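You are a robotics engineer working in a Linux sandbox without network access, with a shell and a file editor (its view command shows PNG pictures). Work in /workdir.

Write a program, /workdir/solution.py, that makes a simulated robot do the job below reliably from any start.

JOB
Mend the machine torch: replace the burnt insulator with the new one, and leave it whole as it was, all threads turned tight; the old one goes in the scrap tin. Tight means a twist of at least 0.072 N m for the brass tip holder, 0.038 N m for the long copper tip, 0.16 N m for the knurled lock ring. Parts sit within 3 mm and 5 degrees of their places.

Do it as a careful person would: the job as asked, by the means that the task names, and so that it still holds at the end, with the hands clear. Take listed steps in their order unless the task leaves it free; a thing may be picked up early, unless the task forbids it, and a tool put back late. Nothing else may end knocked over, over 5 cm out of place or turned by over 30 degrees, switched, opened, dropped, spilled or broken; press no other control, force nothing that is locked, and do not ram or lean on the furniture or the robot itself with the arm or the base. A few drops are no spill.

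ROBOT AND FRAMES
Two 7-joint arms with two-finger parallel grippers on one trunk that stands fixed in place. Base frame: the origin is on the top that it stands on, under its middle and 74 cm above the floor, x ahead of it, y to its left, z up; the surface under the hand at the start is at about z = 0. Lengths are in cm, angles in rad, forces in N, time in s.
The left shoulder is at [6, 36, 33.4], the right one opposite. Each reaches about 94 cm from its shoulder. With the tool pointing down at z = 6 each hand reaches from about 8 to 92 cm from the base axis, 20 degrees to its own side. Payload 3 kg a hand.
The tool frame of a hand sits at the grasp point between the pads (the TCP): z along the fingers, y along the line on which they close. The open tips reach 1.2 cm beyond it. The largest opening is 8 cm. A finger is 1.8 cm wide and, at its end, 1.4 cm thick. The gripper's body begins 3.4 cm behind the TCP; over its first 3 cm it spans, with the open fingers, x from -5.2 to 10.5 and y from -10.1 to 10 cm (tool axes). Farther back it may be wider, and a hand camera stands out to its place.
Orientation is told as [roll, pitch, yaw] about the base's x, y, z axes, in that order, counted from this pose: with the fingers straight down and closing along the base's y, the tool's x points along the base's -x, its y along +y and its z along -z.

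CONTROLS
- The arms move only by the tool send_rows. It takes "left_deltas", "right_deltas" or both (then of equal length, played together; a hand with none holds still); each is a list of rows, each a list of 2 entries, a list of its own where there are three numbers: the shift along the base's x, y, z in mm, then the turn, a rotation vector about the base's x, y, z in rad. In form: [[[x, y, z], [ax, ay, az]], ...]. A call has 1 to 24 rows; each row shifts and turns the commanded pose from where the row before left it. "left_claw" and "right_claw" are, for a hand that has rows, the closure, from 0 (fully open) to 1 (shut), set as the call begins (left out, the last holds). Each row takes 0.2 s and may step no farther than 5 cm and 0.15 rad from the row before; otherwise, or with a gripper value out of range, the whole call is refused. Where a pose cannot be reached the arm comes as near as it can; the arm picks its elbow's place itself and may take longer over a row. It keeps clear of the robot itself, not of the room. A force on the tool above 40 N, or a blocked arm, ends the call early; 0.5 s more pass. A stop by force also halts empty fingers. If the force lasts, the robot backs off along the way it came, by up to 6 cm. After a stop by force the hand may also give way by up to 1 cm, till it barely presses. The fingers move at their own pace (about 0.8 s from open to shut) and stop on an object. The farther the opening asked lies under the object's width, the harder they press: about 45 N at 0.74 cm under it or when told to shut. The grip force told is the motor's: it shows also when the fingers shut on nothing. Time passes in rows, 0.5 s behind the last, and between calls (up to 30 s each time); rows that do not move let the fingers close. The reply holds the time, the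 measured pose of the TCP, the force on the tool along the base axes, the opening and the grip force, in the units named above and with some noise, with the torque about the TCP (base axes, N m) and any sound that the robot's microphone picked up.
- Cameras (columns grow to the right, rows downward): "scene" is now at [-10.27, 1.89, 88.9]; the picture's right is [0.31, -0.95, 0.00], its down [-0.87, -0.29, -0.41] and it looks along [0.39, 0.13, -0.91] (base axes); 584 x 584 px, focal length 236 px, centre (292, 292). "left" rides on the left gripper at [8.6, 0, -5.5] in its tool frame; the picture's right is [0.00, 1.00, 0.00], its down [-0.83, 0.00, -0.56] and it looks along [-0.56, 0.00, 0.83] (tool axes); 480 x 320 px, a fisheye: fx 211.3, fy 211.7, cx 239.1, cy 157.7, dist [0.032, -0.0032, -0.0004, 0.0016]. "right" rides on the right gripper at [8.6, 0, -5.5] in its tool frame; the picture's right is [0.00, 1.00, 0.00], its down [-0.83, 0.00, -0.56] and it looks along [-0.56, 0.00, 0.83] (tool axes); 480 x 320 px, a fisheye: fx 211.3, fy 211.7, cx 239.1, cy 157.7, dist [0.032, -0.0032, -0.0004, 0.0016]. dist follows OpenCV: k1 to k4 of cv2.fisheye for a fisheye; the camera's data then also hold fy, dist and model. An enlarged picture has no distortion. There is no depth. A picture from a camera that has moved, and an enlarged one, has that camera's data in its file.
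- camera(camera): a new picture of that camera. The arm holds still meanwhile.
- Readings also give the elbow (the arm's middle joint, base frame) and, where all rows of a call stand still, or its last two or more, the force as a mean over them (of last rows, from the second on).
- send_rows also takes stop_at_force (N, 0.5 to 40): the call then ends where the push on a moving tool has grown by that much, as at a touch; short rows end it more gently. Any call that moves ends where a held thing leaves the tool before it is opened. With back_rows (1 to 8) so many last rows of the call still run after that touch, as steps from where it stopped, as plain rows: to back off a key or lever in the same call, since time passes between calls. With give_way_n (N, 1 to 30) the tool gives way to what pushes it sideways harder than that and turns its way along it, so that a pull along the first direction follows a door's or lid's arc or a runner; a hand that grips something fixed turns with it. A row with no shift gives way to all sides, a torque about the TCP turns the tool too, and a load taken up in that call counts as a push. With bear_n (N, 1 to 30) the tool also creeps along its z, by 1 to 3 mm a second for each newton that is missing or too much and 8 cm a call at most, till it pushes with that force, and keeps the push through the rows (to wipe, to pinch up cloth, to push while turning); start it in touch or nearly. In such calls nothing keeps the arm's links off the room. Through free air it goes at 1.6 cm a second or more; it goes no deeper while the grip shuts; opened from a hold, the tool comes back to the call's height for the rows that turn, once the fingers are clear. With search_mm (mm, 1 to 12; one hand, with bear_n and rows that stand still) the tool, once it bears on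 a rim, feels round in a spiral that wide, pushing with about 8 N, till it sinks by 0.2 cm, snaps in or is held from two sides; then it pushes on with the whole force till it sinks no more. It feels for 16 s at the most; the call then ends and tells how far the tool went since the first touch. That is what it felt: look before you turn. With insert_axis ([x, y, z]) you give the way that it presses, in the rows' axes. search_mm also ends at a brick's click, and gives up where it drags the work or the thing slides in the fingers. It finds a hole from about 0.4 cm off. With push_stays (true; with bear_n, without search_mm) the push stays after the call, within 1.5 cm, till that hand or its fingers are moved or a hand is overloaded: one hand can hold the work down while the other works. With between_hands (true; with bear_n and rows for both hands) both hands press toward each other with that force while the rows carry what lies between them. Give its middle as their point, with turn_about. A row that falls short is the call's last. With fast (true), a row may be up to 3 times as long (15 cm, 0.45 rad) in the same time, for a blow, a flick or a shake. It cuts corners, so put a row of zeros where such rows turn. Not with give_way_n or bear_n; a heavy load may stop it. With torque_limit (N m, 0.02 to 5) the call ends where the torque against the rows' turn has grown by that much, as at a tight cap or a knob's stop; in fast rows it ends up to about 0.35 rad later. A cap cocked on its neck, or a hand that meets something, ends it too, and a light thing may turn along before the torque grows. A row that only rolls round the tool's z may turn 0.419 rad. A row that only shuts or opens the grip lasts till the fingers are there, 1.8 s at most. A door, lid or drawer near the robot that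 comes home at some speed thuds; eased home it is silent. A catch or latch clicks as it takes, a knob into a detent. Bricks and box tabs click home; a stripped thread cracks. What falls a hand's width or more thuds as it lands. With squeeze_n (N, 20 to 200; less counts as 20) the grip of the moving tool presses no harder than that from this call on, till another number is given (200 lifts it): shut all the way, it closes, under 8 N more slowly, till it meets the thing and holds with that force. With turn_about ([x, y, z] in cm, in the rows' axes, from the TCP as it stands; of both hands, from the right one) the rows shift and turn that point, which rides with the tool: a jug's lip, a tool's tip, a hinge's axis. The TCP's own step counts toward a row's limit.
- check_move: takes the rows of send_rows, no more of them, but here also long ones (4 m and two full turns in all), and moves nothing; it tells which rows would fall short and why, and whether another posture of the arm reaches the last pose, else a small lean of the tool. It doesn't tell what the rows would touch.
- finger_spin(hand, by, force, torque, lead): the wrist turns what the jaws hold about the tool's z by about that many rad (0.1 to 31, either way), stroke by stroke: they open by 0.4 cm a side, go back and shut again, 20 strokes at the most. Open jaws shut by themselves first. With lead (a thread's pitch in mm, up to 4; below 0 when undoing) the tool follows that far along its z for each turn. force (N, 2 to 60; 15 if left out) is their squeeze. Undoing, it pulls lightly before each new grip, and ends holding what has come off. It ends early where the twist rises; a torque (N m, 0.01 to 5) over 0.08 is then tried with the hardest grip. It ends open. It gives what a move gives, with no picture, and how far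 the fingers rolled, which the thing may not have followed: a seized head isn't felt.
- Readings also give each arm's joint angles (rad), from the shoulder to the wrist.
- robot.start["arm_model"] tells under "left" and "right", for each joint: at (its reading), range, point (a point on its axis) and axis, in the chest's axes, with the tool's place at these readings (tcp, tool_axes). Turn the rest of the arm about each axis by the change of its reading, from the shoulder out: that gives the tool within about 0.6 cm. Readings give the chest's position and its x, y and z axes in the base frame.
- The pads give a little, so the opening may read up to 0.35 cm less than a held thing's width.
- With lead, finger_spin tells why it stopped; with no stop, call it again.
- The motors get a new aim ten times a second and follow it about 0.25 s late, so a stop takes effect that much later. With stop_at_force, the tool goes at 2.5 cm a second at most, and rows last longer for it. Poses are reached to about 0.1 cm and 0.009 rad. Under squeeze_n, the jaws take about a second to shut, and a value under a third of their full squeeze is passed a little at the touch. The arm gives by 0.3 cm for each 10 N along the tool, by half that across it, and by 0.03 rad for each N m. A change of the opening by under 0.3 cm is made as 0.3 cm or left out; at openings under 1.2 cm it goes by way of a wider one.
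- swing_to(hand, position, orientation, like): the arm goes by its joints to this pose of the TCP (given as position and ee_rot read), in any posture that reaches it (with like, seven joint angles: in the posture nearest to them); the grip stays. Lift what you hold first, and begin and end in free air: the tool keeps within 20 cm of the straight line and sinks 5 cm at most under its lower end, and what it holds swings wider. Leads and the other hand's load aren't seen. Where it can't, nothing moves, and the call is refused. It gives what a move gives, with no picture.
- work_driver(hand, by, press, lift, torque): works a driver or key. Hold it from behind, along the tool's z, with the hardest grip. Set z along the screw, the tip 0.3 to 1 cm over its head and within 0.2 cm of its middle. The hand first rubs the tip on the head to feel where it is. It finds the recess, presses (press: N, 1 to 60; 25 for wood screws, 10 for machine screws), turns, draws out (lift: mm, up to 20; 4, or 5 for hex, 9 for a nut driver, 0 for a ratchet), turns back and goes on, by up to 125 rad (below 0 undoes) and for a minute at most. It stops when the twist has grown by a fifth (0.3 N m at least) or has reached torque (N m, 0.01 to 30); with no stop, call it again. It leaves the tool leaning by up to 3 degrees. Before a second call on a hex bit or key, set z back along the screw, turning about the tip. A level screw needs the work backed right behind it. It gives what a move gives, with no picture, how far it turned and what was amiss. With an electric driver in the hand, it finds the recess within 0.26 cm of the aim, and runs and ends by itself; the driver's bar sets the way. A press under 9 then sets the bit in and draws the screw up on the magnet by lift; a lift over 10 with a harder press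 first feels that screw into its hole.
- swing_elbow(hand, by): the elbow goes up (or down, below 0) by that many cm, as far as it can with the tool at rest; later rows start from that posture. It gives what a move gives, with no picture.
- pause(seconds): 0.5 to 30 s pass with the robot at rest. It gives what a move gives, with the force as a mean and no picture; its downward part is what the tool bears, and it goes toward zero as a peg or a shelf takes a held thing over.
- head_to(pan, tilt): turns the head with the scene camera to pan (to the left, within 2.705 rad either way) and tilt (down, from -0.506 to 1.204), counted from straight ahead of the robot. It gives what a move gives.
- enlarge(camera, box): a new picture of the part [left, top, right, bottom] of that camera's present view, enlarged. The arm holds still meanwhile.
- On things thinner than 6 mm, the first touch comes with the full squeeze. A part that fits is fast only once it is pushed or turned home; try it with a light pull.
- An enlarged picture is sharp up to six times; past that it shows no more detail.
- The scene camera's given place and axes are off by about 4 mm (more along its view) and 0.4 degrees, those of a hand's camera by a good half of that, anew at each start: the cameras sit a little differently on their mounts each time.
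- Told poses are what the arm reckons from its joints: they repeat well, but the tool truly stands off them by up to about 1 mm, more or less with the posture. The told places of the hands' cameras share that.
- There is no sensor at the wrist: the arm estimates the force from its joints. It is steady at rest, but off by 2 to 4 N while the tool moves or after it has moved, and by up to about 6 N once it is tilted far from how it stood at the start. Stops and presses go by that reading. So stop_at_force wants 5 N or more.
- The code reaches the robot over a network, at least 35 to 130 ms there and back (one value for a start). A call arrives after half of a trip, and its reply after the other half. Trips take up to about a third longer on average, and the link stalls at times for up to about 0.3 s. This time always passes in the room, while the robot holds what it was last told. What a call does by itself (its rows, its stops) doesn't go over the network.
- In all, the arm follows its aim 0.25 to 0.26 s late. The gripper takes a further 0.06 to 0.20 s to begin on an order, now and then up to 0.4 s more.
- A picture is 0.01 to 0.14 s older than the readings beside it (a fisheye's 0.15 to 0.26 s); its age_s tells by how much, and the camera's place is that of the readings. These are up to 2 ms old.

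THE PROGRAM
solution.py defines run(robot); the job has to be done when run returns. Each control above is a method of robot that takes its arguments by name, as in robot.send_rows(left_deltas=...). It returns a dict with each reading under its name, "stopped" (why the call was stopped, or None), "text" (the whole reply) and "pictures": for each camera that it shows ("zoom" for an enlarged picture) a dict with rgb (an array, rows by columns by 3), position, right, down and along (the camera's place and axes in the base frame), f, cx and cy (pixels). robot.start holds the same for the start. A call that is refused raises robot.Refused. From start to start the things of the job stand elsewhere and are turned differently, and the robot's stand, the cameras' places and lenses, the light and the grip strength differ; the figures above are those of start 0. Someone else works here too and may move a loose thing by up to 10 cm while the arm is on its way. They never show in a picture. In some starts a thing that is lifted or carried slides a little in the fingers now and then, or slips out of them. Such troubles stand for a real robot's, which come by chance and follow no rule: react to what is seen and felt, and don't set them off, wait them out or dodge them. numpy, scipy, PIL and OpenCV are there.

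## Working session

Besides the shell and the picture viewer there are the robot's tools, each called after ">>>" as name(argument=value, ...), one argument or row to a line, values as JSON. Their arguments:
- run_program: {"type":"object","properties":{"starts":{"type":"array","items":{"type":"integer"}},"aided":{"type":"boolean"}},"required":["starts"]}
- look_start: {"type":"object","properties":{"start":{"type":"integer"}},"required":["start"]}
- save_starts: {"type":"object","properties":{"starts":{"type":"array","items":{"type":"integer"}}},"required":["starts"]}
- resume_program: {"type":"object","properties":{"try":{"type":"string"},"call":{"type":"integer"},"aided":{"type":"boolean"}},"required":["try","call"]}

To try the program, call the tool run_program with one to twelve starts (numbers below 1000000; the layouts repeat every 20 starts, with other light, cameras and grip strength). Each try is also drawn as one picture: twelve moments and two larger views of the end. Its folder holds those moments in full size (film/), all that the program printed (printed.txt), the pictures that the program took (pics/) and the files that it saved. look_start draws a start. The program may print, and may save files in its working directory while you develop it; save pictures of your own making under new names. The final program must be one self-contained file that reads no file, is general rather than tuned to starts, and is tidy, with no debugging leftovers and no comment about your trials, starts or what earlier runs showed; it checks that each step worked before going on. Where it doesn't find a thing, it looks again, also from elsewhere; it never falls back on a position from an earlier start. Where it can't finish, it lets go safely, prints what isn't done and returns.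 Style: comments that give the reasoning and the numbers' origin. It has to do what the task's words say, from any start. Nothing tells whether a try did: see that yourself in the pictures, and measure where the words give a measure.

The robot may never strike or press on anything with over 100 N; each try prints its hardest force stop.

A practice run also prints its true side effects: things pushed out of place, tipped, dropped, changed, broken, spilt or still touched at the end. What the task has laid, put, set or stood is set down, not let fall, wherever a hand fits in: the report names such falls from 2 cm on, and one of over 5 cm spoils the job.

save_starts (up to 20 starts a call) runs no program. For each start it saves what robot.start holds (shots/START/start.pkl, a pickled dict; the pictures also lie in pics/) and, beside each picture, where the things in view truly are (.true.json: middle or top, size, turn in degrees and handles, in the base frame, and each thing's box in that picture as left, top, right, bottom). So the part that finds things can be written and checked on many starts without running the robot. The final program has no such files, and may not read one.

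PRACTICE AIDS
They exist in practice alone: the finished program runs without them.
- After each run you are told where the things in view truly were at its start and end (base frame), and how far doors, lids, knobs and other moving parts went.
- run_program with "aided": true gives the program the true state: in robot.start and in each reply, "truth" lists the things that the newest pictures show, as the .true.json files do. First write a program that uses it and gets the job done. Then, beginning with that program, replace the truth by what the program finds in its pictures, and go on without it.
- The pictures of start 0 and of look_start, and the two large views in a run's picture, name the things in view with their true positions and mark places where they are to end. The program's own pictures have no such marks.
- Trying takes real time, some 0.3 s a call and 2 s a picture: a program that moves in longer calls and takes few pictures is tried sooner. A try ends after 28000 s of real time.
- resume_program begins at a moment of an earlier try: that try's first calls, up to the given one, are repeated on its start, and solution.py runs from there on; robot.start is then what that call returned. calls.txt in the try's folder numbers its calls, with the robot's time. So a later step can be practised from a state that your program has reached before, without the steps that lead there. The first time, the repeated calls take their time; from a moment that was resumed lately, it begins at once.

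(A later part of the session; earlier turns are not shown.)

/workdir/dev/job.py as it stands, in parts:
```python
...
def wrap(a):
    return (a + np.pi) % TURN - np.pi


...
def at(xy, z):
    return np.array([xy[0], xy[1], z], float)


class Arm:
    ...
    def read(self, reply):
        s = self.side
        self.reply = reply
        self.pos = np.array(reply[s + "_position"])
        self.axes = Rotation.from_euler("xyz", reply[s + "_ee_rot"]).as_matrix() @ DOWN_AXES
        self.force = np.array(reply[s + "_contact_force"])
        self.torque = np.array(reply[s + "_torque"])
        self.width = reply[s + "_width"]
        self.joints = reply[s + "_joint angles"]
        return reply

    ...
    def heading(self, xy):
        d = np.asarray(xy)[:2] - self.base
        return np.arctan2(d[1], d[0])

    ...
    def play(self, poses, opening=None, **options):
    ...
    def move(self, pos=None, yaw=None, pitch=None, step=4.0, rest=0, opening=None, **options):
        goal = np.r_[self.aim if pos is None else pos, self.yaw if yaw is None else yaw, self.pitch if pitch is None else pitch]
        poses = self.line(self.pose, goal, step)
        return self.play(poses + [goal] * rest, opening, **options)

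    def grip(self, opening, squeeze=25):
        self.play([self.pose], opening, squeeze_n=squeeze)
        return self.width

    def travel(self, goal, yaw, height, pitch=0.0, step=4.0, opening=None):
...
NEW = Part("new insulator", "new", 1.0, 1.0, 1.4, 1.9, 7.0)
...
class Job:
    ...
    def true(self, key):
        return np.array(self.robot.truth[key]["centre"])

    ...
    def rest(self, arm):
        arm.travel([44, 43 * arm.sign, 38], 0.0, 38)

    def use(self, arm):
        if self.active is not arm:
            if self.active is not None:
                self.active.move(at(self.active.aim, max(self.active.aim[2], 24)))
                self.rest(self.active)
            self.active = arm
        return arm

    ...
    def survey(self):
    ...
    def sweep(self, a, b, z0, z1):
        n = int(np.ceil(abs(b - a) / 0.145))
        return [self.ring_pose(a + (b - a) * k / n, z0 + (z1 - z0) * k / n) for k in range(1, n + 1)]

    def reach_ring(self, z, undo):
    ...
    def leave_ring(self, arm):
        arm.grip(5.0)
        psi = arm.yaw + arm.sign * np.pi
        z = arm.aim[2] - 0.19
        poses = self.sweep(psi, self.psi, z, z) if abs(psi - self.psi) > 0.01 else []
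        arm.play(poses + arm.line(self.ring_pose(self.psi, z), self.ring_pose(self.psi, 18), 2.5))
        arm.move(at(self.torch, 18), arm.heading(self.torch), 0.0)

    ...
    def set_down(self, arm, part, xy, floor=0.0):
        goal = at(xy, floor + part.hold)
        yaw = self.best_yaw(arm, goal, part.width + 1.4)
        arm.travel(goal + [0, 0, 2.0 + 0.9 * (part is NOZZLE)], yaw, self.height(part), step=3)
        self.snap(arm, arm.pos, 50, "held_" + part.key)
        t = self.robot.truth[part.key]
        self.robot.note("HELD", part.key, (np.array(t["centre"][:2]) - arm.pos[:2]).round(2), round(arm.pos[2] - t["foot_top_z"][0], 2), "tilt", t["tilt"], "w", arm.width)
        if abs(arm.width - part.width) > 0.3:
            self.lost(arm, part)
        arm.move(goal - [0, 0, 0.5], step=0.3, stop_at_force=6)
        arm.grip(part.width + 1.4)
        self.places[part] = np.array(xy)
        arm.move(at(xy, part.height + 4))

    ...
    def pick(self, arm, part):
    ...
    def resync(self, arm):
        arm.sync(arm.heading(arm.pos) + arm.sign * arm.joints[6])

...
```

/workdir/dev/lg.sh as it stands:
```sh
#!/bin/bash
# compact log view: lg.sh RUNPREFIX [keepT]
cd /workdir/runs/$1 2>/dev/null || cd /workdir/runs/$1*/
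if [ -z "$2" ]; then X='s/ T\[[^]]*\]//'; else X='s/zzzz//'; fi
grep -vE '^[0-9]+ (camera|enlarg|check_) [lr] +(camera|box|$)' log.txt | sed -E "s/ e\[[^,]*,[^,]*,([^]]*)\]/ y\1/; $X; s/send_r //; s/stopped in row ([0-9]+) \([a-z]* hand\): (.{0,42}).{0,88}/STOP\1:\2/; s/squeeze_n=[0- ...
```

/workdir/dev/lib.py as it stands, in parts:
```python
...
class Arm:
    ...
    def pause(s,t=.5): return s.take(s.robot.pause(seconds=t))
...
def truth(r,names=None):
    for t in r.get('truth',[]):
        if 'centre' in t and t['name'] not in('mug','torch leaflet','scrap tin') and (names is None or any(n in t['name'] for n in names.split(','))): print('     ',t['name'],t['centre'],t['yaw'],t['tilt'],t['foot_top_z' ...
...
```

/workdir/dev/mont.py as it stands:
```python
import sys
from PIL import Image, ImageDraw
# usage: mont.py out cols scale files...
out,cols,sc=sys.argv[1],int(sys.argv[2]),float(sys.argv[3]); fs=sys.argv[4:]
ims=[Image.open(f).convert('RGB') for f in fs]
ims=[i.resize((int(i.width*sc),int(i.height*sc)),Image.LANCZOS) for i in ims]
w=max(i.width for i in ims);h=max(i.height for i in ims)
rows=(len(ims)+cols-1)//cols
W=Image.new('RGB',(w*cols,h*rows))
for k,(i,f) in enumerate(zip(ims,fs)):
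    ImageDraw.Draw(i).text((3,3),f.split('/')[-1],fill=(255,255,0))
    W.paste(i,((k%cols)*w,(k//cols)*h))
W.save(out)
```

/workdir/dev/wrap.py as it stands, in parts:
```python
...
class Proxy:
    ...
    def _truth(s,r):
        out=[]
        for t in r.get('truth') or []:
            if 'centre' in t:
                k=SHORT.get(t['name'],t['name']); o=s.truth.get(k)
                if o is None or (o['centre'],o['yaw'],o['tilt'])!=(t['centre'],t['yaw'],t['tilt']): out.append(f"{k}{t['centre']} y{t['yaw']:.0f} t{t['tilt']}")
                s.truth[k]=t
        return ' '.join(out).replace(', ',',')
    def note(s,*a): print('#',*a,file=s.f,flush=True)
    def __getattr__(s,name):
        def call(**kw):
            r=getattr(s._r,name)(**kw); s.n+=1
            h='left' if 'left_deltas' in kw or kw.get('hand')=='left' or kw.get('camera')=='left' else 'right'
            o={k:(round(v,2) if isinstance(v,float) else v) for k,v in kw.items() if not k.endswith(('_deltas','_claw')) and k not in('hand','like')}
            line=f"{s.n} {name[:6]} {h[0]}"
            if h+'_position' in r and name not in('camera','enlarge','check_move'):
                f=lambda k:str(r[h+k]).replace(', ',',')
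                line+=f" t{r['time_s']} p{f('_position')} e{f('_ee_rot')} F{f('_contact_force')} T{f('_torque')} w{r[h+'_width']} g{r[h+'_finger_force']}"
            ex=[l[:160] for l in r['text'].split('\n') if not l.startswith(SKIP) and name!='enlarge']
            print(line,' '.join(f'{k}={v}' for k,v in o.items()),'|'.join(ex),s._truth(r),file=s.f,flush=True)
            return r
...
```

View /workdir/runs/019_start4/film.png

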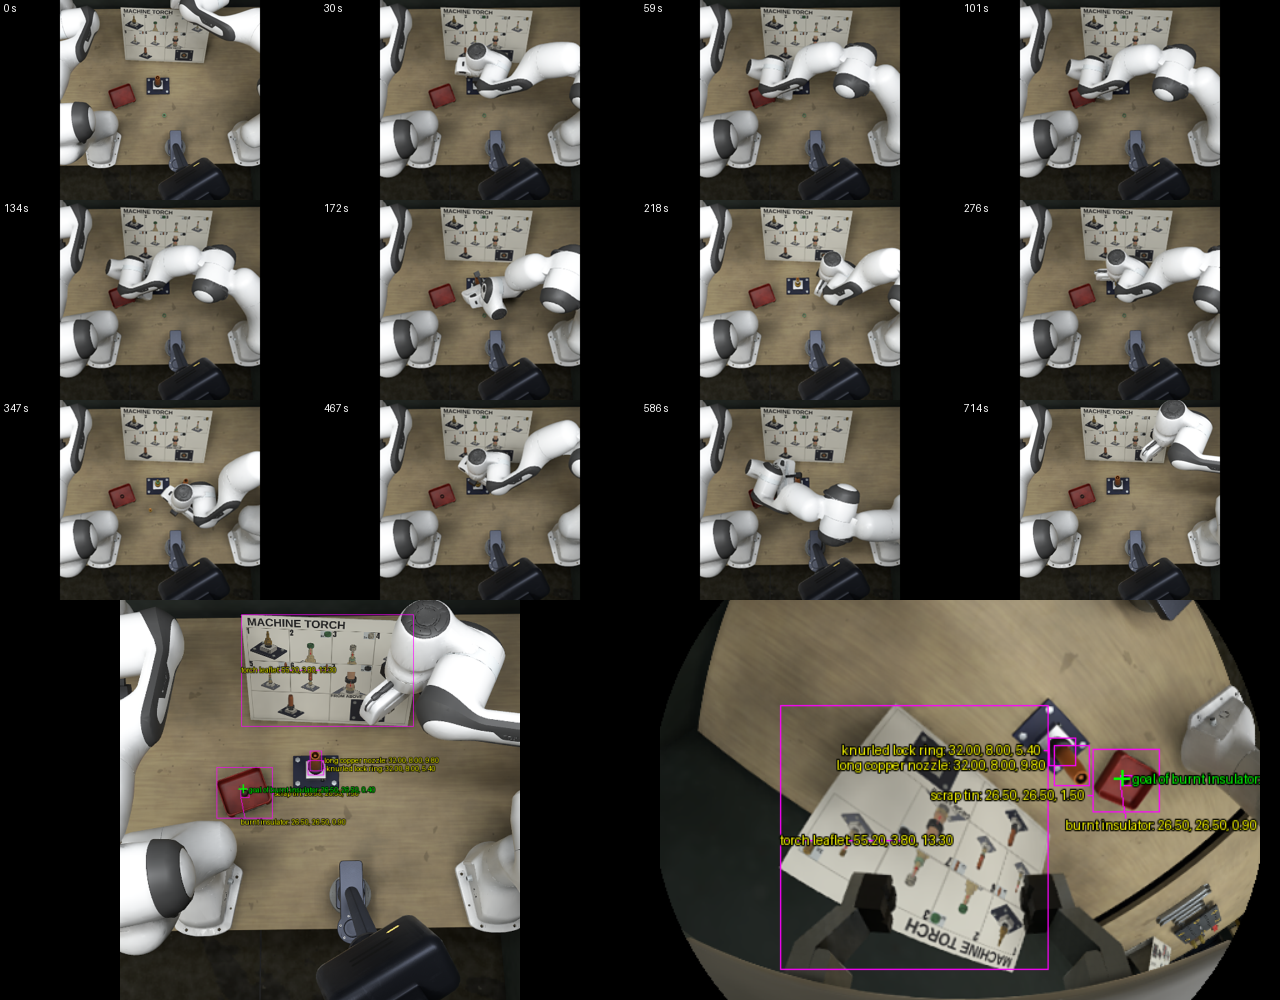

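```bash
cd /workdir && ls runs/019_start4/film runs/019_start4/pics | head -70 | tr '\n' ' '; python3 dev/mont.py /tmp/m.png 3 0.75 shots/4/pics/*scene.png shots/4/pics/*right.png shots/4/pics/*left.png runs/019_start4/film/11_714s.png runs/019_start8/film/11_*s.png runs/019_start8/film/10_*s.png
```

```text
runs/019_start4/film: 00_0s.png 01_30s.png 02_59s.png 03_101s.png 04_134s.png 05_172s.png 06_218s.png 07_276s.png 08_347s.png 09_467s.png 10_586s.png 11_714s.png  runs/019_start4/pics: 000_left.json 000_left.png 000_right.json 000_right.png 000_scene.json 000_scene.png 004_left.json 004_left.png 006_left.json 006_left.png 011_zoom.json 011_zoom.png 014_zoom.json 014_zoom.png 016_zoom.json 016_zoom.png 019_zoom.json 019_zoom.png 092_zoom.json 092_zoom.png 096_zoom.json 096_zoom.png 101_zoom.json 101_zoom.png 129_zoom.json 129_zoom.png 132_zoom.json 132_zoom.png 141_zoom.json 141_zoom.png 144_zoom.json 144_zoom.png 154_zoom.json 154_zoom.png 156_zoom.json 156_zoom.png 158_zoom.json 158_zoom.png 164_zoom.json 164_zoom.png 165_right.json 165_right.png 167_zoom.json 167_zoom.png 171_zoom.json 171_zoom.png 176_zoom.json 176_zoom.png 179_zoom.json 179_zoom.png 180_right.json 180_right.png 182_zoom.json 182_zoom.png 186_zoom.json 
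```

View /tmp/m.png

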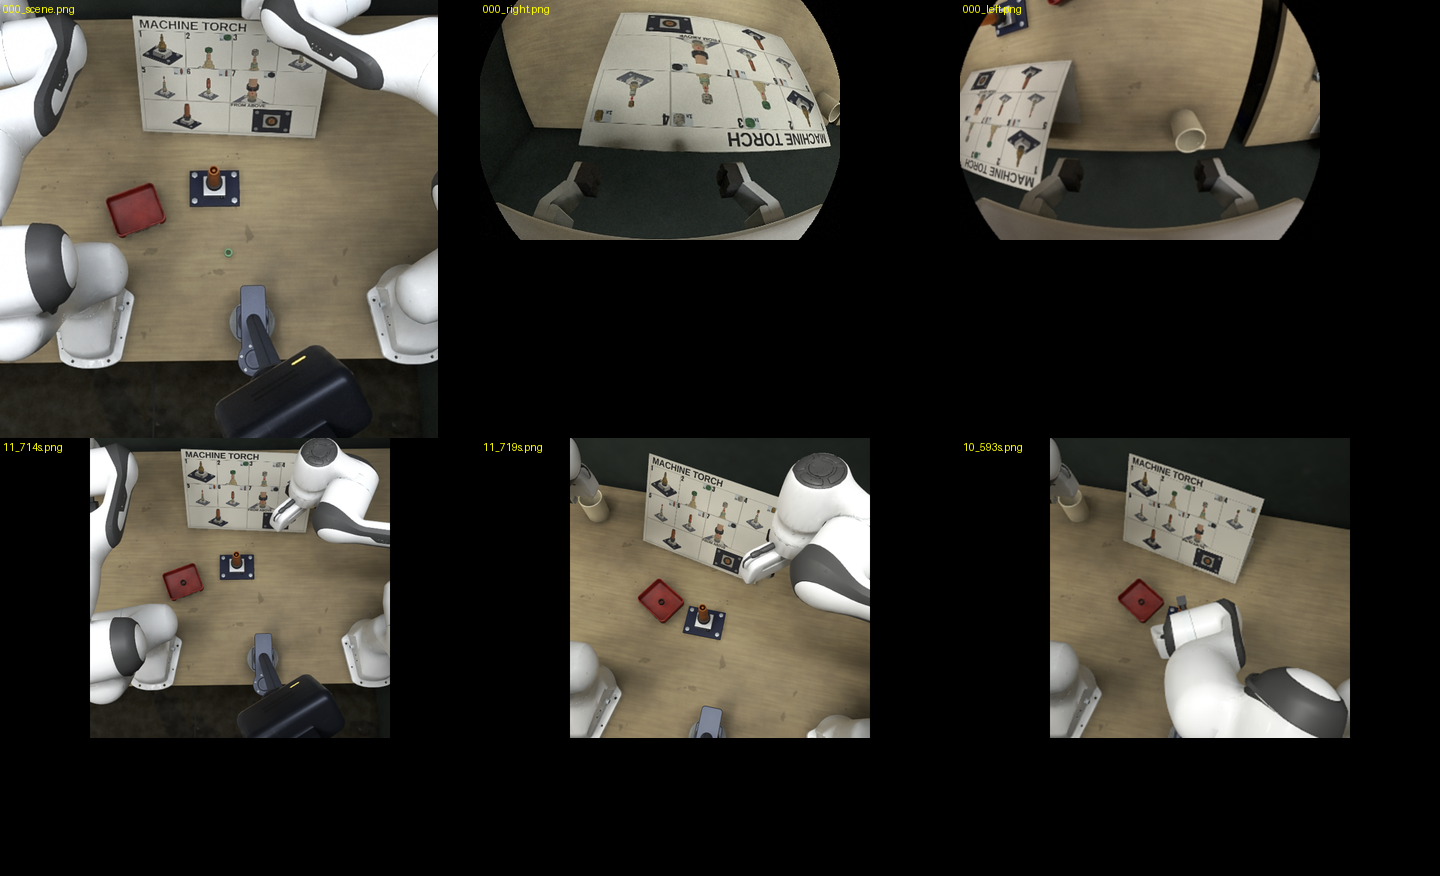

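```bash
cd /workdir
python3 - <<'E'
s=open('dev/wrap.py').read()
s=s.replace("""g{r[h+'_finger_force']}\"""","""g{r[h+'_finger_force']} E{[round(v) for v in r[h+'_elbow']]} Q{[round(v,1) for v in r[h+'_joint angles']]}".replace(', ',',')""")
open('dev/wrap.py','w').write(s)
s=open('dev/lg.sh').read()
s=s.replace("""if [ -z "$2" ]; then X='s/ T\\[[^]]*\\]//'; else X='s/zzzz//'; fi""","""X='s/zzzz//'; for k in T E Q; do case "$2" in *$k*) ;; *) X="$X; s/ $k\\[[^]]*\\]//";; esac; done""")
open('dev/lg.sh','w').write(s)
E
cat dev/lg.sh | head -4; cat > solution.py <<'E'
import sys; sys.path.insert(0,'/workdir/dev')
from job import *
from wrap import Proxy
def run(robot):
    robot=Proxy(robot)
    job=Job(robot)
    job.survey()
    arm,a,b=job.reach_ring(5.4,True)
    for k in range(4):
        for u,v in ((a,b),(b,a)):
            for j in range(3 if k in (0,3) else 1):
                n=3 if k in (0,3) else 1
                arm.play(job.sweep(u+(v-u)*j/n,u+(v-u)*(j+1)/n,5.4,5.4))
    job.leave_ring(arm)
    for k in range(2):
        r=arm.read(robot.swing_elbow(hand=arm.side,by=20)); job.resync(arm)
    arm.move(at(job.torch,30))
    arm.move([36,-arm.sign*-15,30],arm.heading([36,arm.sign*15]))
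    arm.move([40,arm.sign*28,32],0)
    arm.move([44,arm.sign*40,38],0)
E
```

```text
#!/bin/bash
# compact log view: lg.sh RUNPREFIX [keepT]
cd /workdir/runs/$1 2>/dev/null || cd /workdir/runs/$1*/
X='s/zzzz//'; for k in T E Q; do case "$2" in *$k*) ;; *) X="$X; s/ $k\[[^]]*\]//";; esac; done
```

>>> run_program(
  starts=[4,6],
  aided=true,
)

```text
start 4: the program ran to its end; ended at 89 s after 44 calls; force stops 0; side effects: none; picture: runs/020_start4/film.png
truly, at the start (base frame, cm): new insulator middle [16.3, 5.0, 0.5], turned 64.0 degrees; long copper nozzle middle [32.0, 8.0, 9.8], turned -90.0 degrees; long copper tip middle [32.0, 8.0, 12.5], turned -90.0 degrees; knurled lock ring middle [32.0, 8.0, 5.4], turned -90.0 degrees; scrap tin top [26.5, 26.5, 0.4], turned -70.0 degrees; torch leaflet middle [55.2, 3.8, 13.3], turned -93.0 degrees; mug middle [66.0, 56.0, 4.8], turned 50.0 degrees; scrap tin middle [26.5, 26.5, 1.5], turned -70.0 degrees
truly, at the end (base frame, cm): new insulator middle [16.3, 5.0, 0.5], turned 64.0 degrees; long copper nozzle middle [32.0, 8.0, 9.8], turned -90.0 degrees; long copper tip middle [32.0, 8.0, 12.5], turned -90.0 degrees; knurled lock ring middle [32.0, 8.0, 5.4], turned -90.0 degrees; scrap tin top [26.5, 26.5, 0.4], turned -70.0 degrees; mug middle [66.0, 56.0, 4.8], turned 50.0 degrees; scrap tin middle [26.5, 26.5, 1.5], turned -70.0 degrees

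start 6: the program ran to its end; ended at 88 s after 43 calls; force stops 0; side effects: none; picture: runs/020_start6/film.png
truly, at the start (base frame, cm): new insulator middle [32.1, -21.9, 0.5], turned -70.0 degrees; long copper nozzle middle [27.0, -12.0, 9.8], turned -90.0 degrees; long copper tip middle [27.0, -12.0, 12.5], turned -90.0 degrees; knurled lock ring middle [27.0, -12.0, 5.4], turned -90.0 degrees; scrap tin top [22.7, 15.4, 0.4], turned -107.0 degrees; torch leaflet middle [57.3, -9.0, 13.3], turned -94.0 degrees; scrap tin middle [22.7, 15.4, 1.5], turned -107.0 degrees; mug middle [61.0, 36.0, 4.8], turned 50.0 degrees
truly, at the end (base frame, cm): new insulator middle [32.1, -21.9, 0.5], turned -70.0 degrees; long copper nozzle middle [27.0, -12.0, 9.8], turned -90.0 degrees; long copper tip middle [27.0, -12.0, 12.5], turned -90.0 degrees; knurled lock ring middle [27.0, -12.0, 5.4], turned -90.0 degrees; scrap tin top [22.7, 15.4, 0.4], turned -107.0 degrees; mug middle [61.0, 36.0, 4.8], turned 50.0 degrees
```

```bash
cd /workdir && for s in 4 6; do dev/lg.sh 020_start$s EQ | sed -E 's/ F\[[^]]*\]//; s/ w[0-9.]* g[0-9.]*//; s/ t[0-9.]* / /' | cut -c1-150; done
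```

```text
1 r p[43.99,-43.03,37.98] y0.0 E[-4,-40,64] Q[0.2,-0.6,-0.3,2.5,-0.2,1.2,-0.0] 
2 l p[23.95,2.01,35.97] y0.0 E[-11,35,62] Q[0.3,-0.7,0.7,2.5,0.5,1.3,0.7] 
4 l p[23.93,-14.03,35.99] y-0.002 E[3,28,65] Q[-0.0,-0.2,1.2,2.1,0.2,1.2,1.1] 
6 l p[23.99,-13.99,36.01] y0.0 E[3,28,65] Q[-0.0,-0.2,1.2,2.1,0.2,1.2,1.1] 
7 l p[43.96,43.03,38.04] y-0.002 E[-3,34,65] Q[-0.2,-0.5,-0.0,2.5,-0.0,1.2,-0.2] 
8 r p[31.95,8.03,25.99] y1.035 E[10,-29,65] Q[0.7,-0.0,0.3,2.3,0.0,0.9,-0.0] 
10 r p[32.03,8.03,17.01] y-0.461 E[14,-26,63] Q[0.7,0.2,0.4,2.4,-0.1,0.6,1.6] 
12 r p[32.01,8.03,17.01] y1.338 E[15,-27,63] Q[0.5,0.2,0.5,2.4,-0.1,0.6,-0.2] 
14 r p[32.07,8.03,16.96] y3.037 E[16,-27,63] Q[0.4,0.2,0.7,2.4,-0.2,0.7,-1.9] 
16 r p[32.03,8.01,18.01] y1.04 E[14,-27,64] Q[0.5,0.1,0.5,2.4,-0.1,0.7,0.1] 
17 r p[32.09,8.27,18.22] y1.478 E[21,-16,54] Q[0.8,0.7,0.4,1.6,-0.4,1.8,-0.1] 
18 check_ r every row is in reach 
# psi [-96. 24.]
19 r p[32.01,8.23,5.57] y1.476 E[24,-13,48] Q[0.8,0.9,0.4,1.6,-0.5,1.6,-0.1] stop_at_force=15 
20 r p[31.88,8.2,5.63] y2.176 E[20,-13,52] Q[0.9,0.7,0.4,1.9,-0.9,1.4,-0.3] 
21 r p[31.78,8.08,5.54] y2.871 E[18,-16,56] Q[0.9,0.6,0.4,2.2,-1.4,1.1,-0.5] 
22 r p[31.76,7.92,5.57] y-2.714 E[19,-20,59] Q[0.8,0.4,0.3,2.4,-2.2,0.8,-0.4] 
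23 r p[31.75,8.02,5.61] y2.871 E[18,-16,56] Q[0.9,0.6,0.4,2.2,-1.4,1.1,-0.5] 
24 r p[31.87,8.2,5.6] y2.167 E[20,-13,52] Q[0.9,0.7,0.4,1.9,-0.9,1.4,-0.3] 
25 r p[32.08,8.28,5.6] y1.47 E[23,-12,48] Q[0.8,0.9,0.4,1.6,-0.5,1.6,-0.1] 
26 r p[31.8,7.93,5.52] y-2.717 E[18,-19,59] Q[0.8,0.4,0.3,2.4,-2.2,0.7,-0.4] 
27 r p[32.02,8.26,5.63] y1.47 E[23,-13,48] Q[0.8,0.9,0.4,1.6,-0.5,1.6,-0.1] 
28 r p[31.77,7.88,5.58] y-2.718 E[18,-19,59] Q[0.8,0.4,0.3,2.4,-2.2,0.7,-0.4] 
29 r p[32.0,8.26,5.56] y1.477 E[23,-12,48] Q[0.9,0.9,0.3,1.6,-0.5,1.6,-0.1] 
30 r p[31.87,8.22,5.57] y2.178 E[20,-13,52] Q[0.9,0.7,0.4,1.9,-0.9,1.4,-0.3] 
31 r p[31.79,8.04,5.55] y2.871 E[18,-16,56] Q[0.9,0.5,0.4,2.2,-1.4,1.1,-0.5] 
32 r p[31.82,7.88,5.58] y-2.714 E[18,-19,59] Q[0.8,0.4,0.3,2.4,-2.2,0.7,-0.4] 
33 r p[31.74,8.08,5.59] y2.866 E[18,-16,56] Q[0.9,0.5,0.4,2.2,-1.4,1.1,-0.5] 
34 r p[31.91,8.16,5.61] y2.175 E[20,-13,52] Q[0.9,0.7,0.4,1.9,-0.9,1.4,-0.3] 
35 r p[31.99,8.23,5.57] y1.466 E[23,-12,48] Q[0.9,0.9,0.3,1.6,-0.4,1.6,-0.1] 
36 r p[32.01,8.25,5.59] y1.47 E[23,-12,48] Q[0.9,0.9,0.3,1.6,-0.5,1.6,-0.1] 
37 r p[32.0,8.22,18.23] y1.471 E[20,-16,54] Q[0.8,0.6,0.4,1.6,-0.4,1.8,-0.1] 
38 r p[32.01,7.95,17.93] y1.037 E[14,-27,64] Q[0.6,0.1,0.4,2.4,-0.1,0.7,0.1] 
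39 swing_ r p[32.01,7.97,17.95] y1.04 E[14,-27,64] Q[0.6,0.1,0.4,2.4,-0.1,0.7,0.1] by=20 right hand out of reach, approached as far as the arm can: ro
40 swing_ r p[32.01,7.97,17.94] y1.04 E[14,-27,64] Q[0.6,0.1,0.4,2.4,-0.1,0.7,0.1] by=20 right hand out of reach, approached as far as the arm can: ro
41 r p[32.01,7.97,30.04] y1.038 E[8,-30,65] Q[0.6,-0.1,0.4,2.2,0.0,1.0,-0.0] 
42 r p[35.96,-15.01,30.1] y0.607 E[-3,-39,65] Q[0.4,-0.5,0.2,2.7,0.1,1.0,-0.1] 
43 r p[39.98,-28.05,32.03] y-0.009 E[-6,-37,64] Q[0.2,-0.6,0.1,2.7,0.0,1.1,0.2] 
44 r p[43.94,-40.04,38.03] y-0.005 E[-4,-37,65] Q[0.0,-0.6,-0.1,2.5,-0.1,1.2,-0.0] 
1 r p[44.04,-43.0,37.97] y0.0 E[-3,-35,65] Q[-0.1,-0.5,-0.0,2.5,-0.0,1.2,-0.2] 
2 l p[23.95,2.0,36.05] y0.002 E[-7,38,63] Q[0.5,-0.6,0.5,2.5,0.3,1.2,0.8] 
4 l p[23.96,-14.03,36.04] y0.002 E[6,30,65] Q[0.4,-0.1,0.8,2.1,0.1,1.1,1.2] 
6 l p[27.04,-12.01,26.05] y-1.159 E[10,28,65] Q[0.4,0.0,0.7,2.2,-0.0,0.9,0.0] 
8 l p[26.96,-11.98,17.05] y0.341 E[15,25,63] Q[0.5,0.2,0.6,2.3,-0.2,0.7,1.6] 
10 l p[27.0,-12.03,17.04] y-1.459 E[18,26,62] Q[0.2,0.3,0.9,2.3,-0.4,0.7,-0.0] 
12 l p[27.04,-12.04,17.0] y3.124 E[24,29,60] Q[-0.0,0.5,1.2,2.3,-0.7,0.8,-1.5] 
14 l p[27.02,-12.05,18.0] y-1.157 E[17,26,63] Q[0.3,0.2,0.9,2.3,-0.3,0.7,0.2] 
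15 l p[27.02,-12.22,18.26] y-1.424 E[23,15,51] Q[0.7,0.8,0.7,1.5,-0.5,1.9,0.1] 
16 check_ l every row is in reach 
# psi [-31. 99.]
17 l p[27.06,-12.24,5.55] y-1.424 E[25,12,44] Q[0.7,1.0,0.6,1.5,-0.6,1.8,0.1] stop_at_force=15 
18 l p[26.83,-11.84,5.65] y2.592 E[21,20,57] Q[0.6,0.5,0.6,2.4,-2.2,0.9,-0.6] 
19 l p[26.78,-11.98,5.59] y-2.932 E[21,15,54] Q[0.7,0.7,0.7,2.2,-1.5,1.3,-0.5] 
20 l p[26.83,-12.21,5.61] y-2.18 E[22,12,49] Q[0.8,0.9,0.7,1.8,-1.0,1.6,-0.2] 
21 l p[27.04,-12.24,5.59] y-1.419 E[25,12,44] Q[0.7,1.0,0.6,1.5,-0.6,1.8,0.1] 
22 l p[26.84,-12.2,5.64] y-2.178 E[22,12,49] Q[0.8,0.9,0.7,1.8,-1.0,1.6,-0.2] 
23 l p[26.71,-12.05,5.55] y-2.941 E[21,15,54] Q[0.7,0.7,0.7,2.2,-1.5,1.3,-0.5] 
24 l p[26.79,-11.89,5.64] y2.588 E[21,20,57] Q[0.6,0.5,0.6,2.4,-2.2,0.9,-0.6] 
25 l p[27.07,-12.25,5.62] y-1.421 E[25,12,45] Q[0.7,1.0,0.6,1.5,-0.6,1.8,0.1] 
26 l p[26.77,-11.87,5.64] y2.592 E[21,20,57] Q[0.6,0.5,0.6,2.4,-2.2,0.9,-0.6] 
27 l p[27.05,-12.25,5.6] y-1.414 E[25,12,45] Q[0.8,1.0,0.6,1.5,-0.6,1.8,0.1] 
28 l p[26.78,-11.86,5.6] y2.589 E[21,20,57] Q[0.6,0.5,0.6,2.4,-2.2,0.9,-0.6] 
29 l p[26.77,-12.03,5.61] y-2.927 E[21,16,54] Q[0.7,0.7,0.7,2.2,-1.5,1.3,-0.5] 
30 l p[26.86,-12.21,5.6] y-2.176 E[22,12,49] Q[0.8,0.9,0.7,1.8,-1.0,1.6,-0.2] 
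31 l p[27.08,-12.24,5.58] y-1.424 E[25,12,44] Q[0.8,1.0,0.6,1.5,-0.6,1.8,0.1] 
32 l p[26.93,-12.19,5.61] y-2.182 E[22,12,49] Q[0.8,0.9,0.6,1.8,-1.0,1.6,-0.2] 
33 l p[26.8,-12.06,5.62] y-2.937 E[21,16,54] Q[0.7,0.7,0.7,2.2,-1.5,1.3,-0.5] 
34 l p[26.86,-11.85,5.62] y2.587 E[21,20,57] Q[0.6,0.5,0.6,2.4,-2.2,0.9,-0.6] 
35 l p[26.85,-11.86,5.61] y2.592 E[21,20,57] Q[0.6,0.5,0.6,2.4,-2.2,0.9,-0.6] 
36 l p[27.1,-12.22,18.21] y-1.423 E[23,14,51] Q[0.7,0.8,0.7,1.5,-0.5,1.9,0.1] 
37 l p[26.99,-11.99,18.07] y-1.159 E[16,27,63] Q[0.3,0.2,0.9,2.3,-0.3,0.7,0.2] 
38 swing_ l p[27.02,-12.0,18.0] y-1.161 E[14,25,63] Q[0.6,0.2,0.5,2.3,-0.1,0.7,0.1] by=20 left hand out of reach, approached as far as the arm can: ro
39 swing_ l p[27.02,-12.0,17.99] y-1.161 E[14,25,63] Q[0.6,0.2,0.5,2.3,-0.1,0.7,0.1] by=20 left hand out of reach, approached as far as the arm can: r
40 l p[26.96,-11.99,30.04] y-1.161 E[8,29,65] Q[0.6,-0.0,0.5,2.2,0.0,1.0,-0.0] 
41 l p[35.94,15.03,30.01] y-0.609 E[-3,38,65] Q[0.4,-0.5,0.2,2.7,0.1,1.0,-0.1] 
42 l p[40.02,28.06,32.03] y0.0 E[-6,37,64] Q[0.1,-0.6,0.1,2.7,0.1,1.1,0.2] 
43 l p[43.97,40.02,38.04] y-0.003 E[-3,37,65] Q[0.0,-0.6,-0.1,2.5,-0.1,1.2,-0.1] 
```

```bash
cd /workdir
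cat > solution.py <<'E'
import sys; sys.path.insert(0,'/workdir/dev')
from job import *
from wrap import Proxy
def run(robot):
    robot=Proxy(robot)
    job=Job(robot)
    t0={k:v['centre'] for k,v in robot.truth.items()}
    job.rest(job.right); arm=job.use(job.left)
    for y in (2,-14):
        arm.travel([24,y,36],0.0,36); robot.camera(camera='left')
    t=robot.truth; job.torch=job.true('noz')[:2]; yaw=np.radians(t['leaf']['yaw'])
    job.leaflet=job.true('leaf')[:2]-9.65*np.array([-np.sin(yaw),np.cos(yaw)]),yaw
    job.tin=job.true('tin')[:2],np.radians(t['tin']['yaw']); job.places[NEW]=job.true('new')[:2]
    out=[]
    for k in range(6):
        job.pick(arm,NEW); t1=arm.reply['time_s']
        xy=job.torch+([-9,-9] if k%2==0 else [-10,2])
        ok=arm.move(at(arm.aim,17),step=2) and arm.move(at(xy,17),step=3) and arm.move(at(xy,3.5),step=3)
        robot.camera(camera='left'); n=robot.truth['new']
        if not ok or abs(arm.width-1.9)>.3:
            out.append(f"SLIP@{arm.pos.round(1)} dt{arm.reply['time_s']-t1:.1f}"); robot.pause(seconds=2); arm.move(at(arm.aim,25),opening=6); robot.camera(camera='left'); n=robot.truth['new']
            out.append(f"{n['centre']} t{n['tilt']}"); job.places[NEW]=job.true('new')[:2]
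            if 20<n['tilt']<160 or n['centre'][2]>.7: break
            continue
        off=np.r_[np.array(n['centre'][:2])-arm.pos[:2],arm.pos[2]-n['foot_top_z'][0]-1.4]
        out.append('.' if np.abs(off).max()<.2 and n['tilt']<2 else f"{off.round(2)}t{n['tilt']}")
        arm.move(at(xy,.9),step=.3,stop_at_force=6); arm.grip(3.3); job.places[NEW]=xy; arm.move(at(xy,6))
    arm.travel(at(job.tin[0]*[1,.5],25),0,25); robot.camera(camera='left')
    print(' '.join(out),[(k,t0[k],v['centre']) for k,v in robot.truth.items() if k in t0 and k!='new' and np.linalg.norm(np.subtract(t0[k],v['centre'])[:2])>.3],'MOVED' in open('log.txt').read())
E
```

```text
(no output)
```

>>> run_program(
  starts=[5,20,21,22,23,24,25,26,27,28,29,30],
  aided=true,
)

```text
start 5: the program ran to its end; ended at 112 s after 91 calls; force stops 1, the hardest at 40 N; side effects: none; picture: runs/021_start5/film.png
truly, at the start (base frame, cm): new insulator middle [31.3, -17.6, 0.5], turned 144.0 degrees; long copper nozzle middle [27.0, -7.0, 9.8], turned -90.0 degrees; long copper tip middle [27.0, -7.0, 12.5], turned -90.0 degrees; knurled lock ring middle [27.0, -7.0, 5.4], turned -90.0 degrees; scrap tin top [18.3, 18.1, 0.4], turned -86.0 degrees; torch leaflet middle [53.9, -4.4, 13.3], turned -77.0 degrees; mug middle [61.0, 41.0, 4.8], turned 50.0 degrees
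truly, at the end (base frame, cm): new insulator middle [17.0, -5.0, 0.5], turned 158.0 degrees; long copper nozzle middle [27.0, -7.0, 9.8], turned -90.0 degrees; long copper tip middle [27.0, -7.0, 12.5], turned -90.0 degrees; knurled lock ring middle [27.0, -7.0, 5.4], turned -90.0 degrees; scrap tin top [18.3, 18.1, 0.4], turned -86.0 degrees; scrap tin middle [18.3, 18.1, 1.5], turned -86.0 degrees; torch leaflet middle [53.9, -4.4, 13.3], turned -77.0 degrees
. SLIP@[17.  -5.1 10.7] dt4.8 [17.5, -5.1, 0.5] t0 . . . . [] False

start 20: the program ran to its end; ended at 111 s after 91 calls; force stops 0; side effects: none; picture: runs/021_start20/film.png
truly, at the start (base frame, cm): new insulator middle [19.9, -12.7, 0.5], turned 115.0 degrees; long copper nozzle middle [32.0, -2.0, 9.8], turned -90.0 degrees; long copper tip middle [32.0, -2.0, 12.5], turned -90.0 degrees; knurled lock ring middle [32.0, -2.0, 5.4], turned -90.0 degrees; scrap tin top [37.6, 26.0, 0.4], turned -59.0 degrees; torch leaflet middle [52.7, -10.3, 13.3], turned -73.0 degrees; scrap tin middle [37.6, 26.0, 1.5], turned -59.0 degrees; mug middle [66.0, 46.0, 4.8], turned 50.0 degrees
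truly, at the end (base frame, cm): new insulator middle [21.9, 0.0, 0.5], turned 121.0 degrees; long copper nozzle middle [32.0, -2.0, 9.8], turned -90.0 degrees; long copper tip middle [32.0, -2.0, 12.5], turned -90.0 degrees; knurled lock ring middle [32.0, -2.0, 5.4], turned -90.0 degrees; scrap tin top [37.6, 26.0, 0.4], turned -59.0 degrees; scrap tin middle [37.6, 26.0, 1.5], turned -59.0 degrees; torch leaflet middle [52.7, -10.3, 13.3], turned -73.0 degrees
SLIP@[ 23.  -11.    3.5] dt4.8 [15.7, -4.4, 0.5] t0 . . . . . [] False

start 21: the program ran to its end; ended at 109 s after 91 calls; force stops 0; side effects: none; picture: runs/021_start21/film.png
truly, at the start (base frame, cm): new insulator middle [40.5, -11.5, 0.5], turned 62.0 degrees; long copper nozzle middle [32.0, -12.0, 9.8], turned -90.0 degrees; long copper tip middle [32.0, -12.0, 12.5], turned -90.0 degrees; knurled lock ring middle [32.0, -12.0, 5.4], turned -90.0 degrees; scrap tin top [44.1, 7.7, 0.4], turned -56.0 degrees; torch leaflet middle [56.8, -24.0, 13.3], turned -96.0 degrees; mug middle [66.0, 36.0, 4.8], turned 50.0 degrees
truly, at the end (base frame, cm): new insulator middle [22.1, -10.0, 0.5], turned 67.0 degrees; long copper nozzle middle [32.0, -12.0, 9.8], turned -90.0 degrees; long copper tip middle [32.0, -12.0, 12.5], turned -90.0 degrees; knurled lock ring middle [32.0, -12.0, 5.4], turned -90.0 degrees; scrap tin top [44.1, 7.7, 0.4], turned -56.0 degrees; scrap tin middle [44.1, 7.7, 1.5], turned -56.0 degrees; torch leaflet middle [56.8, -24.0, 13.3], turned -96.0 degrees; mug middle [66.0, 36.0, 4.8], turned 50.0 degrees
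. . . . . . [] False

start 22: the program crashed; ended at 10 s after 6 calls; force stops 0; side effects: none; picture: runs/021_start22/film.png
truly, at the start (base frame, cm): new insulator middle [11.0, -12.4, 0.5], turned 93.0 degrees; long copper nozzle middle [27.0, -7.0, 9.8], turned -90.0 degrees; knurled lock ring middle [27.0, -7.0, 5.4], turned -90.0 degrees; scrap tin top [31.2, 7.7, 0.4], turned -104.0 degrees; mug middle [61.0, 41.0, 4.8], turned 50.0 degrees; torch leaflet middle [55.0, -14.9, 13.3], turned -79.0 degrees
truly, at the end (base frame, cm): new insulator middle [11.0, -12.4, 0.5], turned 93.0 degrees; long copper nozzle middle [27.0, -7.0, 9.8], turned -90.0 degrees; long copper tip middle [27.0, -7.0, 12.5], turned -90.0 degrees; knurled lock ring middle [27.0, -7.0, 5.4], turned -90.0 degrees; scrap tin top [31.2, 7.7, 0.4], turned -104.0 degrees; torch leaflet middle [55.0, -14.9, 13.3], turned -79.0 degrees; scrap tin middle [31.2, 7.7, 1.5], turned -104.0 degrees
Traceback (most recent call last):
  File "solution.py", line 16, in run
    job.pick(arm,NEW); t1=arm.reply['time_s']
    ~~~~~~~~^^^^^^^^^
  File "/workdir/dev/job.py", line 439, in pick
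    arm.travel(at(xy, part.height + 8), yaw, self.stack + 3, opening=part.width + 1.6)
    ~~~~~~~~~~^^^^^^^^^^^^^^^^^^^^^^^^^^^^^^^^^^^^^^^^^^^^^^^^^^^^^^^^^^^^^^^^^^^^^^^^
  File "/workdir/dev/job.py", line 120, in travel
    raise GiveUp(f"the {self.side} arm did not get to {np.round(goal, 1)}: {self.reply['stopped']}")
job.GiveUp: the left arm did not get to [ 11.  -12.4   9. ]: None

start 23: the program ran to its end; ended at 48 s after 35 calls; force stops 1, the hardest at 40 N; side effects: none; picture: runs/021_start23/film.png
truly, at the start (base frame, cm): new insulator middle [37.3, -1.1, 0.5], turned 19.0 degrees; long copper nozzle middle [32.0, -12.0, 9.8], turned -90.0 degrees; long copper tip middle [32.0, -12.0, 12.5], turned -90.0 degrees; knurled lock ring middle [32.0, -12.0, 5.4], turned -90.0 degrees; scrap tin top [25.8, 12.4, 0.4], turned -96.0 degrees; torch leaflet middle [56.1, -7.7, 13.3], turned -100.0 degrees; mug middle [66.0, 36.0, 4.8], turned 50.0 degrees; scrap tin middle [25.8, 12.4, 1.5], turned -96.0 degrees
truly, at the end (base frame, cm): new insulator middle [22.2, -8.8, 0.9], turned 3.0 degrees; long copper nozzle middle [32.0, -12.0, 9.8], turned -90.0 degrees; long copper tip middle [32.0, -12.0, 12.5], turned -90.0 degrees; knurled lock ring middle [32.0, -12.0, 5.4], turned -90.0 degrees; scrap tin top [25.8, 12.4, 0.4], turned -96.0 degrees; scrap tin middle [25.8, 12.4, 1.5], turned -96.0 degrees; torch leaflet middle [56.1, -7.7, 13.3], turned -100.0 degrees
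. SLIP@[ 22.  -10.   10.7] dt5.1 [22.2, -8.8, 0.9] t90 [] False

start 24: the program ran to its end; ended at 118 s after 91 calls; force stops 0; side effects: none; picture: runs/021_start24/film.png
truly, at the start (base frame, cm): new insulator middle [16.3, 5.0, 0.5], turned 64.0 degrees; long copper nozzle middle [32.0, 8.0, 9.8], turned -90.0 degrees; long copper tip middle [32.0, 8.0, 12.5], turned -90.0 degrees; knurled lock ring middle [32.0, 8.0, 5.4], turned -90.0 degrees; scrap tin top [26.5, 26.5, 0.4], turned -70.0 degrees; torch leaflet middle [55.2, 3.8, 13.3], turned -93.0 degrees; scrap tin middle [26.5, 26.5, 1.5], turned -70.0 degrees
truly, at the end (base frame, cm): new insulator middle [21.9, 9.9, 0.5], turned 50.0 degrees; long copper nozzle middle [32.0, 8.0, 9.8], turned -90.0 degrees; knurled lock ring middle [32.0, 8.0, 5.4], turned -90.0 degrees; scrap tin top [26.5, 26.5, 0.4], turned -70.0 degrees; scrap tin middle [26.5, 26.5, 1.5], turned -70.0 degrees; torch leaflet middle [55.2, 3.8, 13.3], turned -93.0 degrees
. . . . . . [] False

start 25: the program ran to its end; ended at 112 s after 92 calls; force stops 1, the hardest at 40 N; side effects: none; picture: runs/021_start25/film.png
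truly, at the start (base frame, cm): new insulator middle [31.3, -17.6, 0.5], turned 144.0 degrees; long copper nozzle middle [27.0, -7.0, 9.8], turned -90.0 degrees; knurled lock ring middle [27.0, -7.0, 5.4], turned -90.0 degrees; torch leaflet middle [53.9, -4.4, 13.3], turned -77.0 degrees; mug middle [61.0, 41.0, 4.8], turned 50.0 degrees
truly, at the end (base frame, cm): 
. SLIP@[17.  -4.9 10.8] dt4.7 [14.8, -4.6, 0.5] t180 [ 0.04  0.02 -0.1 ]t180 [ 0.01 -0.05 -0.09]t180 [0.01 0.06 0.  ]t180 [-0.08  0.01 -0.11]t180 [] False

start 26: the program crashed; ended at 60 s after 48 calls; force stops 1, the hardest at 40 N; side effects: none; picture: runs/021_start26/film.png
truly, at the start (base frame, cm): new insulator middle [32.1, -21.9, 0.5], turned -70.0 degrees; long copper nozzle middle [27.0, -12.0, 9.8], turned -90.0 degrees; long copper tip middle [27.0, -12.0, 12.5], turned -90.0 degrees; knurled lock ring middle [27.0, -12.0, 5.4], turned -90.0 degrees; scrap tin top [22.7, 15.4, 0.4], turned -107.0 degrees; torch leaflet middle [57.3, -9.0, 13.3], turned -94.0 degrees
truly, at the end (base frame, cm): new insulator middle [18.0, -21.0, 0.5], turned -70.0 degrees; long copper nozzle middle [27.0, -12.0, 9.8], turned -90.0 degrees; long copper tip middle [27.0, -12.0, 12.5], turned -90.0 degrees; knurled lock ring middle [27.0, -12.0, 5.4], turned -90.0 degrees; scrap tin top [22.7, 15.4, 0.4], turned -107.0 degrees; torch leaflet middle [57.3, -9.0, 13.3], turned -94.0 degrees; scrap tin middle [22.7, 15.4, 1.5], turned -107.0 degrees
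Traceback (most recent call last):
  File "solution.py", line 16, in run
    job.pick(arm,NEW); t1=arm.reply['time_s']
    ~~~~~~~~^^^^^^^^^
  File "/workdir/dev/job.py", line 439, in pick
    arm.travel(at(xy, part.height + 8), yaw, self.stack + 3, opening=part.width + 1.6)
    ~~~~~~~~~~^^^^^^^^^^^^^^^^^^^^^^^^^^^^^^^^^^^^^^^^^^^^^^^^^^^^^^^^^^^^^^^^^^^^^^^^
  File "/workdir/dev/job.py", line 120, in travel
    raise GiveUp(f"the {self.side} arm did not get to {np.round(goal, 1)}: {self.reply['stopped']}")
job.GiveUp: the left arm did not get to [ 18. -21.   9.]: None

start 27: the program ran to its end; ended at 111 s after 91 calls; force stops 0; side effects: none; picture: runs/021_start27/film.png
truly, at the start (base frame, cm): new insulator middle [18.2, -18.4, 0.5], turned -144.0 degrees; long copper nozzle middle [32.0, -2.0, 9.8], turned -90.0 degrees; long copper tip middle [32.0, -2.0, 12.5], turned -90.0 degrees; knurled lock ring middle [32.0, -2.0, 5.4], turned -90.0 degrees; scrap tin top [32.6, 27.9, 0.4], turned -87.0 degrees; torch leaflet middle [55.9, -0.6, 13.3], turned -91.0 degrees; scrap tin middle [32.6, 27.9, 1.5], turned -87.0 degrees
truly, at the end (base frame, cm): new insulator middle [22.1, 0.1, 0.5], turned -144.0 degrees; long copper nozzle middle [32.0, -2.0, 9.8], turned -90.0 degrees; long copper tip middle [32.0, -2.0, 12.5], turned -90.0 degrees; knurled lock ring middle [32.0, -2.0, 5.4], turned -90.0 degrees; scrap tin top [32.6, 27.9, 0.4], turned -87.0 degrees; scrap tin middle [32.6, 27.9, 1.5], turned -87.0 degrees; torch leaflet middle [55.9, -0.6, 13.3], turned -91.0 degrees
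. . . . . . [] False

start 28: the program ran to its end; ended at 118 s after 91 calls; force stops 0; side effects: none; picture: runs/021_start28/film.png
truly, at the start (base frame, cm): new insulator middle [33.6, -18.9, 0.5], turned 87.0 degrees; long copper nozzle middle [32.0, 8.0, 9.8], turned -90.0 degrees; long copper tip middle [32.0, 8.0, 12.5], turned -90.0 degrees; knurled lock ring middle [32.0, 8.0, 5.4], turned -90.0 degrees; scrap tin top [36.0, 23.0, 0.4], turned -121.0 degrees; torch leaflet middle [62.1, 13.0, 13.3], turned -102.0 degrees; mug middle [66.0, 56.0, 4.8], turned 50.0 degrees
truly, at the end (base frame, cm): new insulator middle [22.0, 10.1, 0.5], turned 85.0 degrees; long copper nozzle middle [32.0, 8.0, 9.8], turned -90.0 degrees; long copper tip middle [32.0, 8.0, 12.5], turned -90.0 degrees; knurled lock ring middle [32.0, 8.0, 5.4], turned -90.0 degrees; scrap tin top [36.0, 23.0, 0.4], turned -121.0 degrees; scrap tin middle [36.0, 23.0, 1.5], turned -121.0 degrees; torch leaflet middle [62.1, 13.0, 13.3], turned -102.0 degrees
. . . . . . [] False

start 29: the program ran to its end; ended at 109 s after 91 calls; force stops 0; side effects: none; picture: runs/021_start29/film.png
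truly, at the start (base frame, cm): new insulator middle [28.9, -24.9, 0.5], turned -65.0 degrees; long copper nozzle middle [32.0, -2.0, 9.8], turned -90.0 degrees; long copper tip middle [32.0, -2.0, 12.5], turned -90.0 degrees; knurled lock ring middle [32.0, -2.0, 5.4], turned -90.0 degrees; scrap tin top [25.0, 20.4, 0.4], turned -106.0 degrees; mug middle [66.0, 46.0, 4.8], turned 50.0 degrees; torch leaflet middle [59.1, -7.3, 13.3], turned -78.0 degrees
truly, at the end (base frame, cm): new insulator middle [22.1, 0.0, 0.5], turned -71.0 degrees; long copper nozzle middle [32.0, -2.0, 9.8], turned -90.0 degrees; long copper tip middle [32.0, -2.0, 12.5], turned -90.0 degrees; knurled lock ring middle [32.0, -2.0, 5.4], turned -90.0 degrees; scrap tin top [25.0, 20.4, 0.4], turned -106.0 degrees; scrap tin middle [25.0, 20.4, 1.5], turned -106.0 degrees; torch leaflet middle [59.1, -7.3, 13.3], turned -78.0 degrees
. . . . . . [] False

start 30: the program ran to its end; ended at 108 s after 91 calls; force stops 0; side effects: none; picture: runs/021_start30/film.png
truly, at the start (base frame, cm): new insulator middle [19.6, -2.7, 0.5], turned -177.0 degrees; long copper nozzle middle [32.0, -2.0, 9.8], turned -90.0 degrees; long copper tip middle [32.0, -2.0, 12.5], turned -90.0 degrees; knurled lock ring middle [32.0, -2.0, 5.4], turned -90.0 degrees; scrap tin top [21.5, 15.8, 0.4], turned -111.0 degrees; torch leaflet middle [57.9, -0.1, 13.3], turned -94.0 degrees; mug middle [66.0, 46.0, 4.8], turned 50.0 degrees; scrap tin middle [21.5, 15.8, 1.5], turned -111.0 degrees
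truly, at the end (base frame, cm): new insulator middle [22.1, 0.0, 0.5], turned 180.0 degrees; long copper nozzle middle [32.0, -2.0, 9.8], turned -90.0 degrees; long copper tip middle [32.0, -2.0, 12.5], turned -90.0 degrees; knurled lock ring middle [32.0, -2.0, 5.4], turned -90.0 degrees; scrap tin top [21.5, 15.8, 0.4], turned -111.0 degrees; scrap tin middle [21.5, 15.8, 1.5], turned -111.0 degrees; torch leaflet middle [57.9, -0.1, 13.3], turned -94.0 degrees
. . . . . . [] False
```

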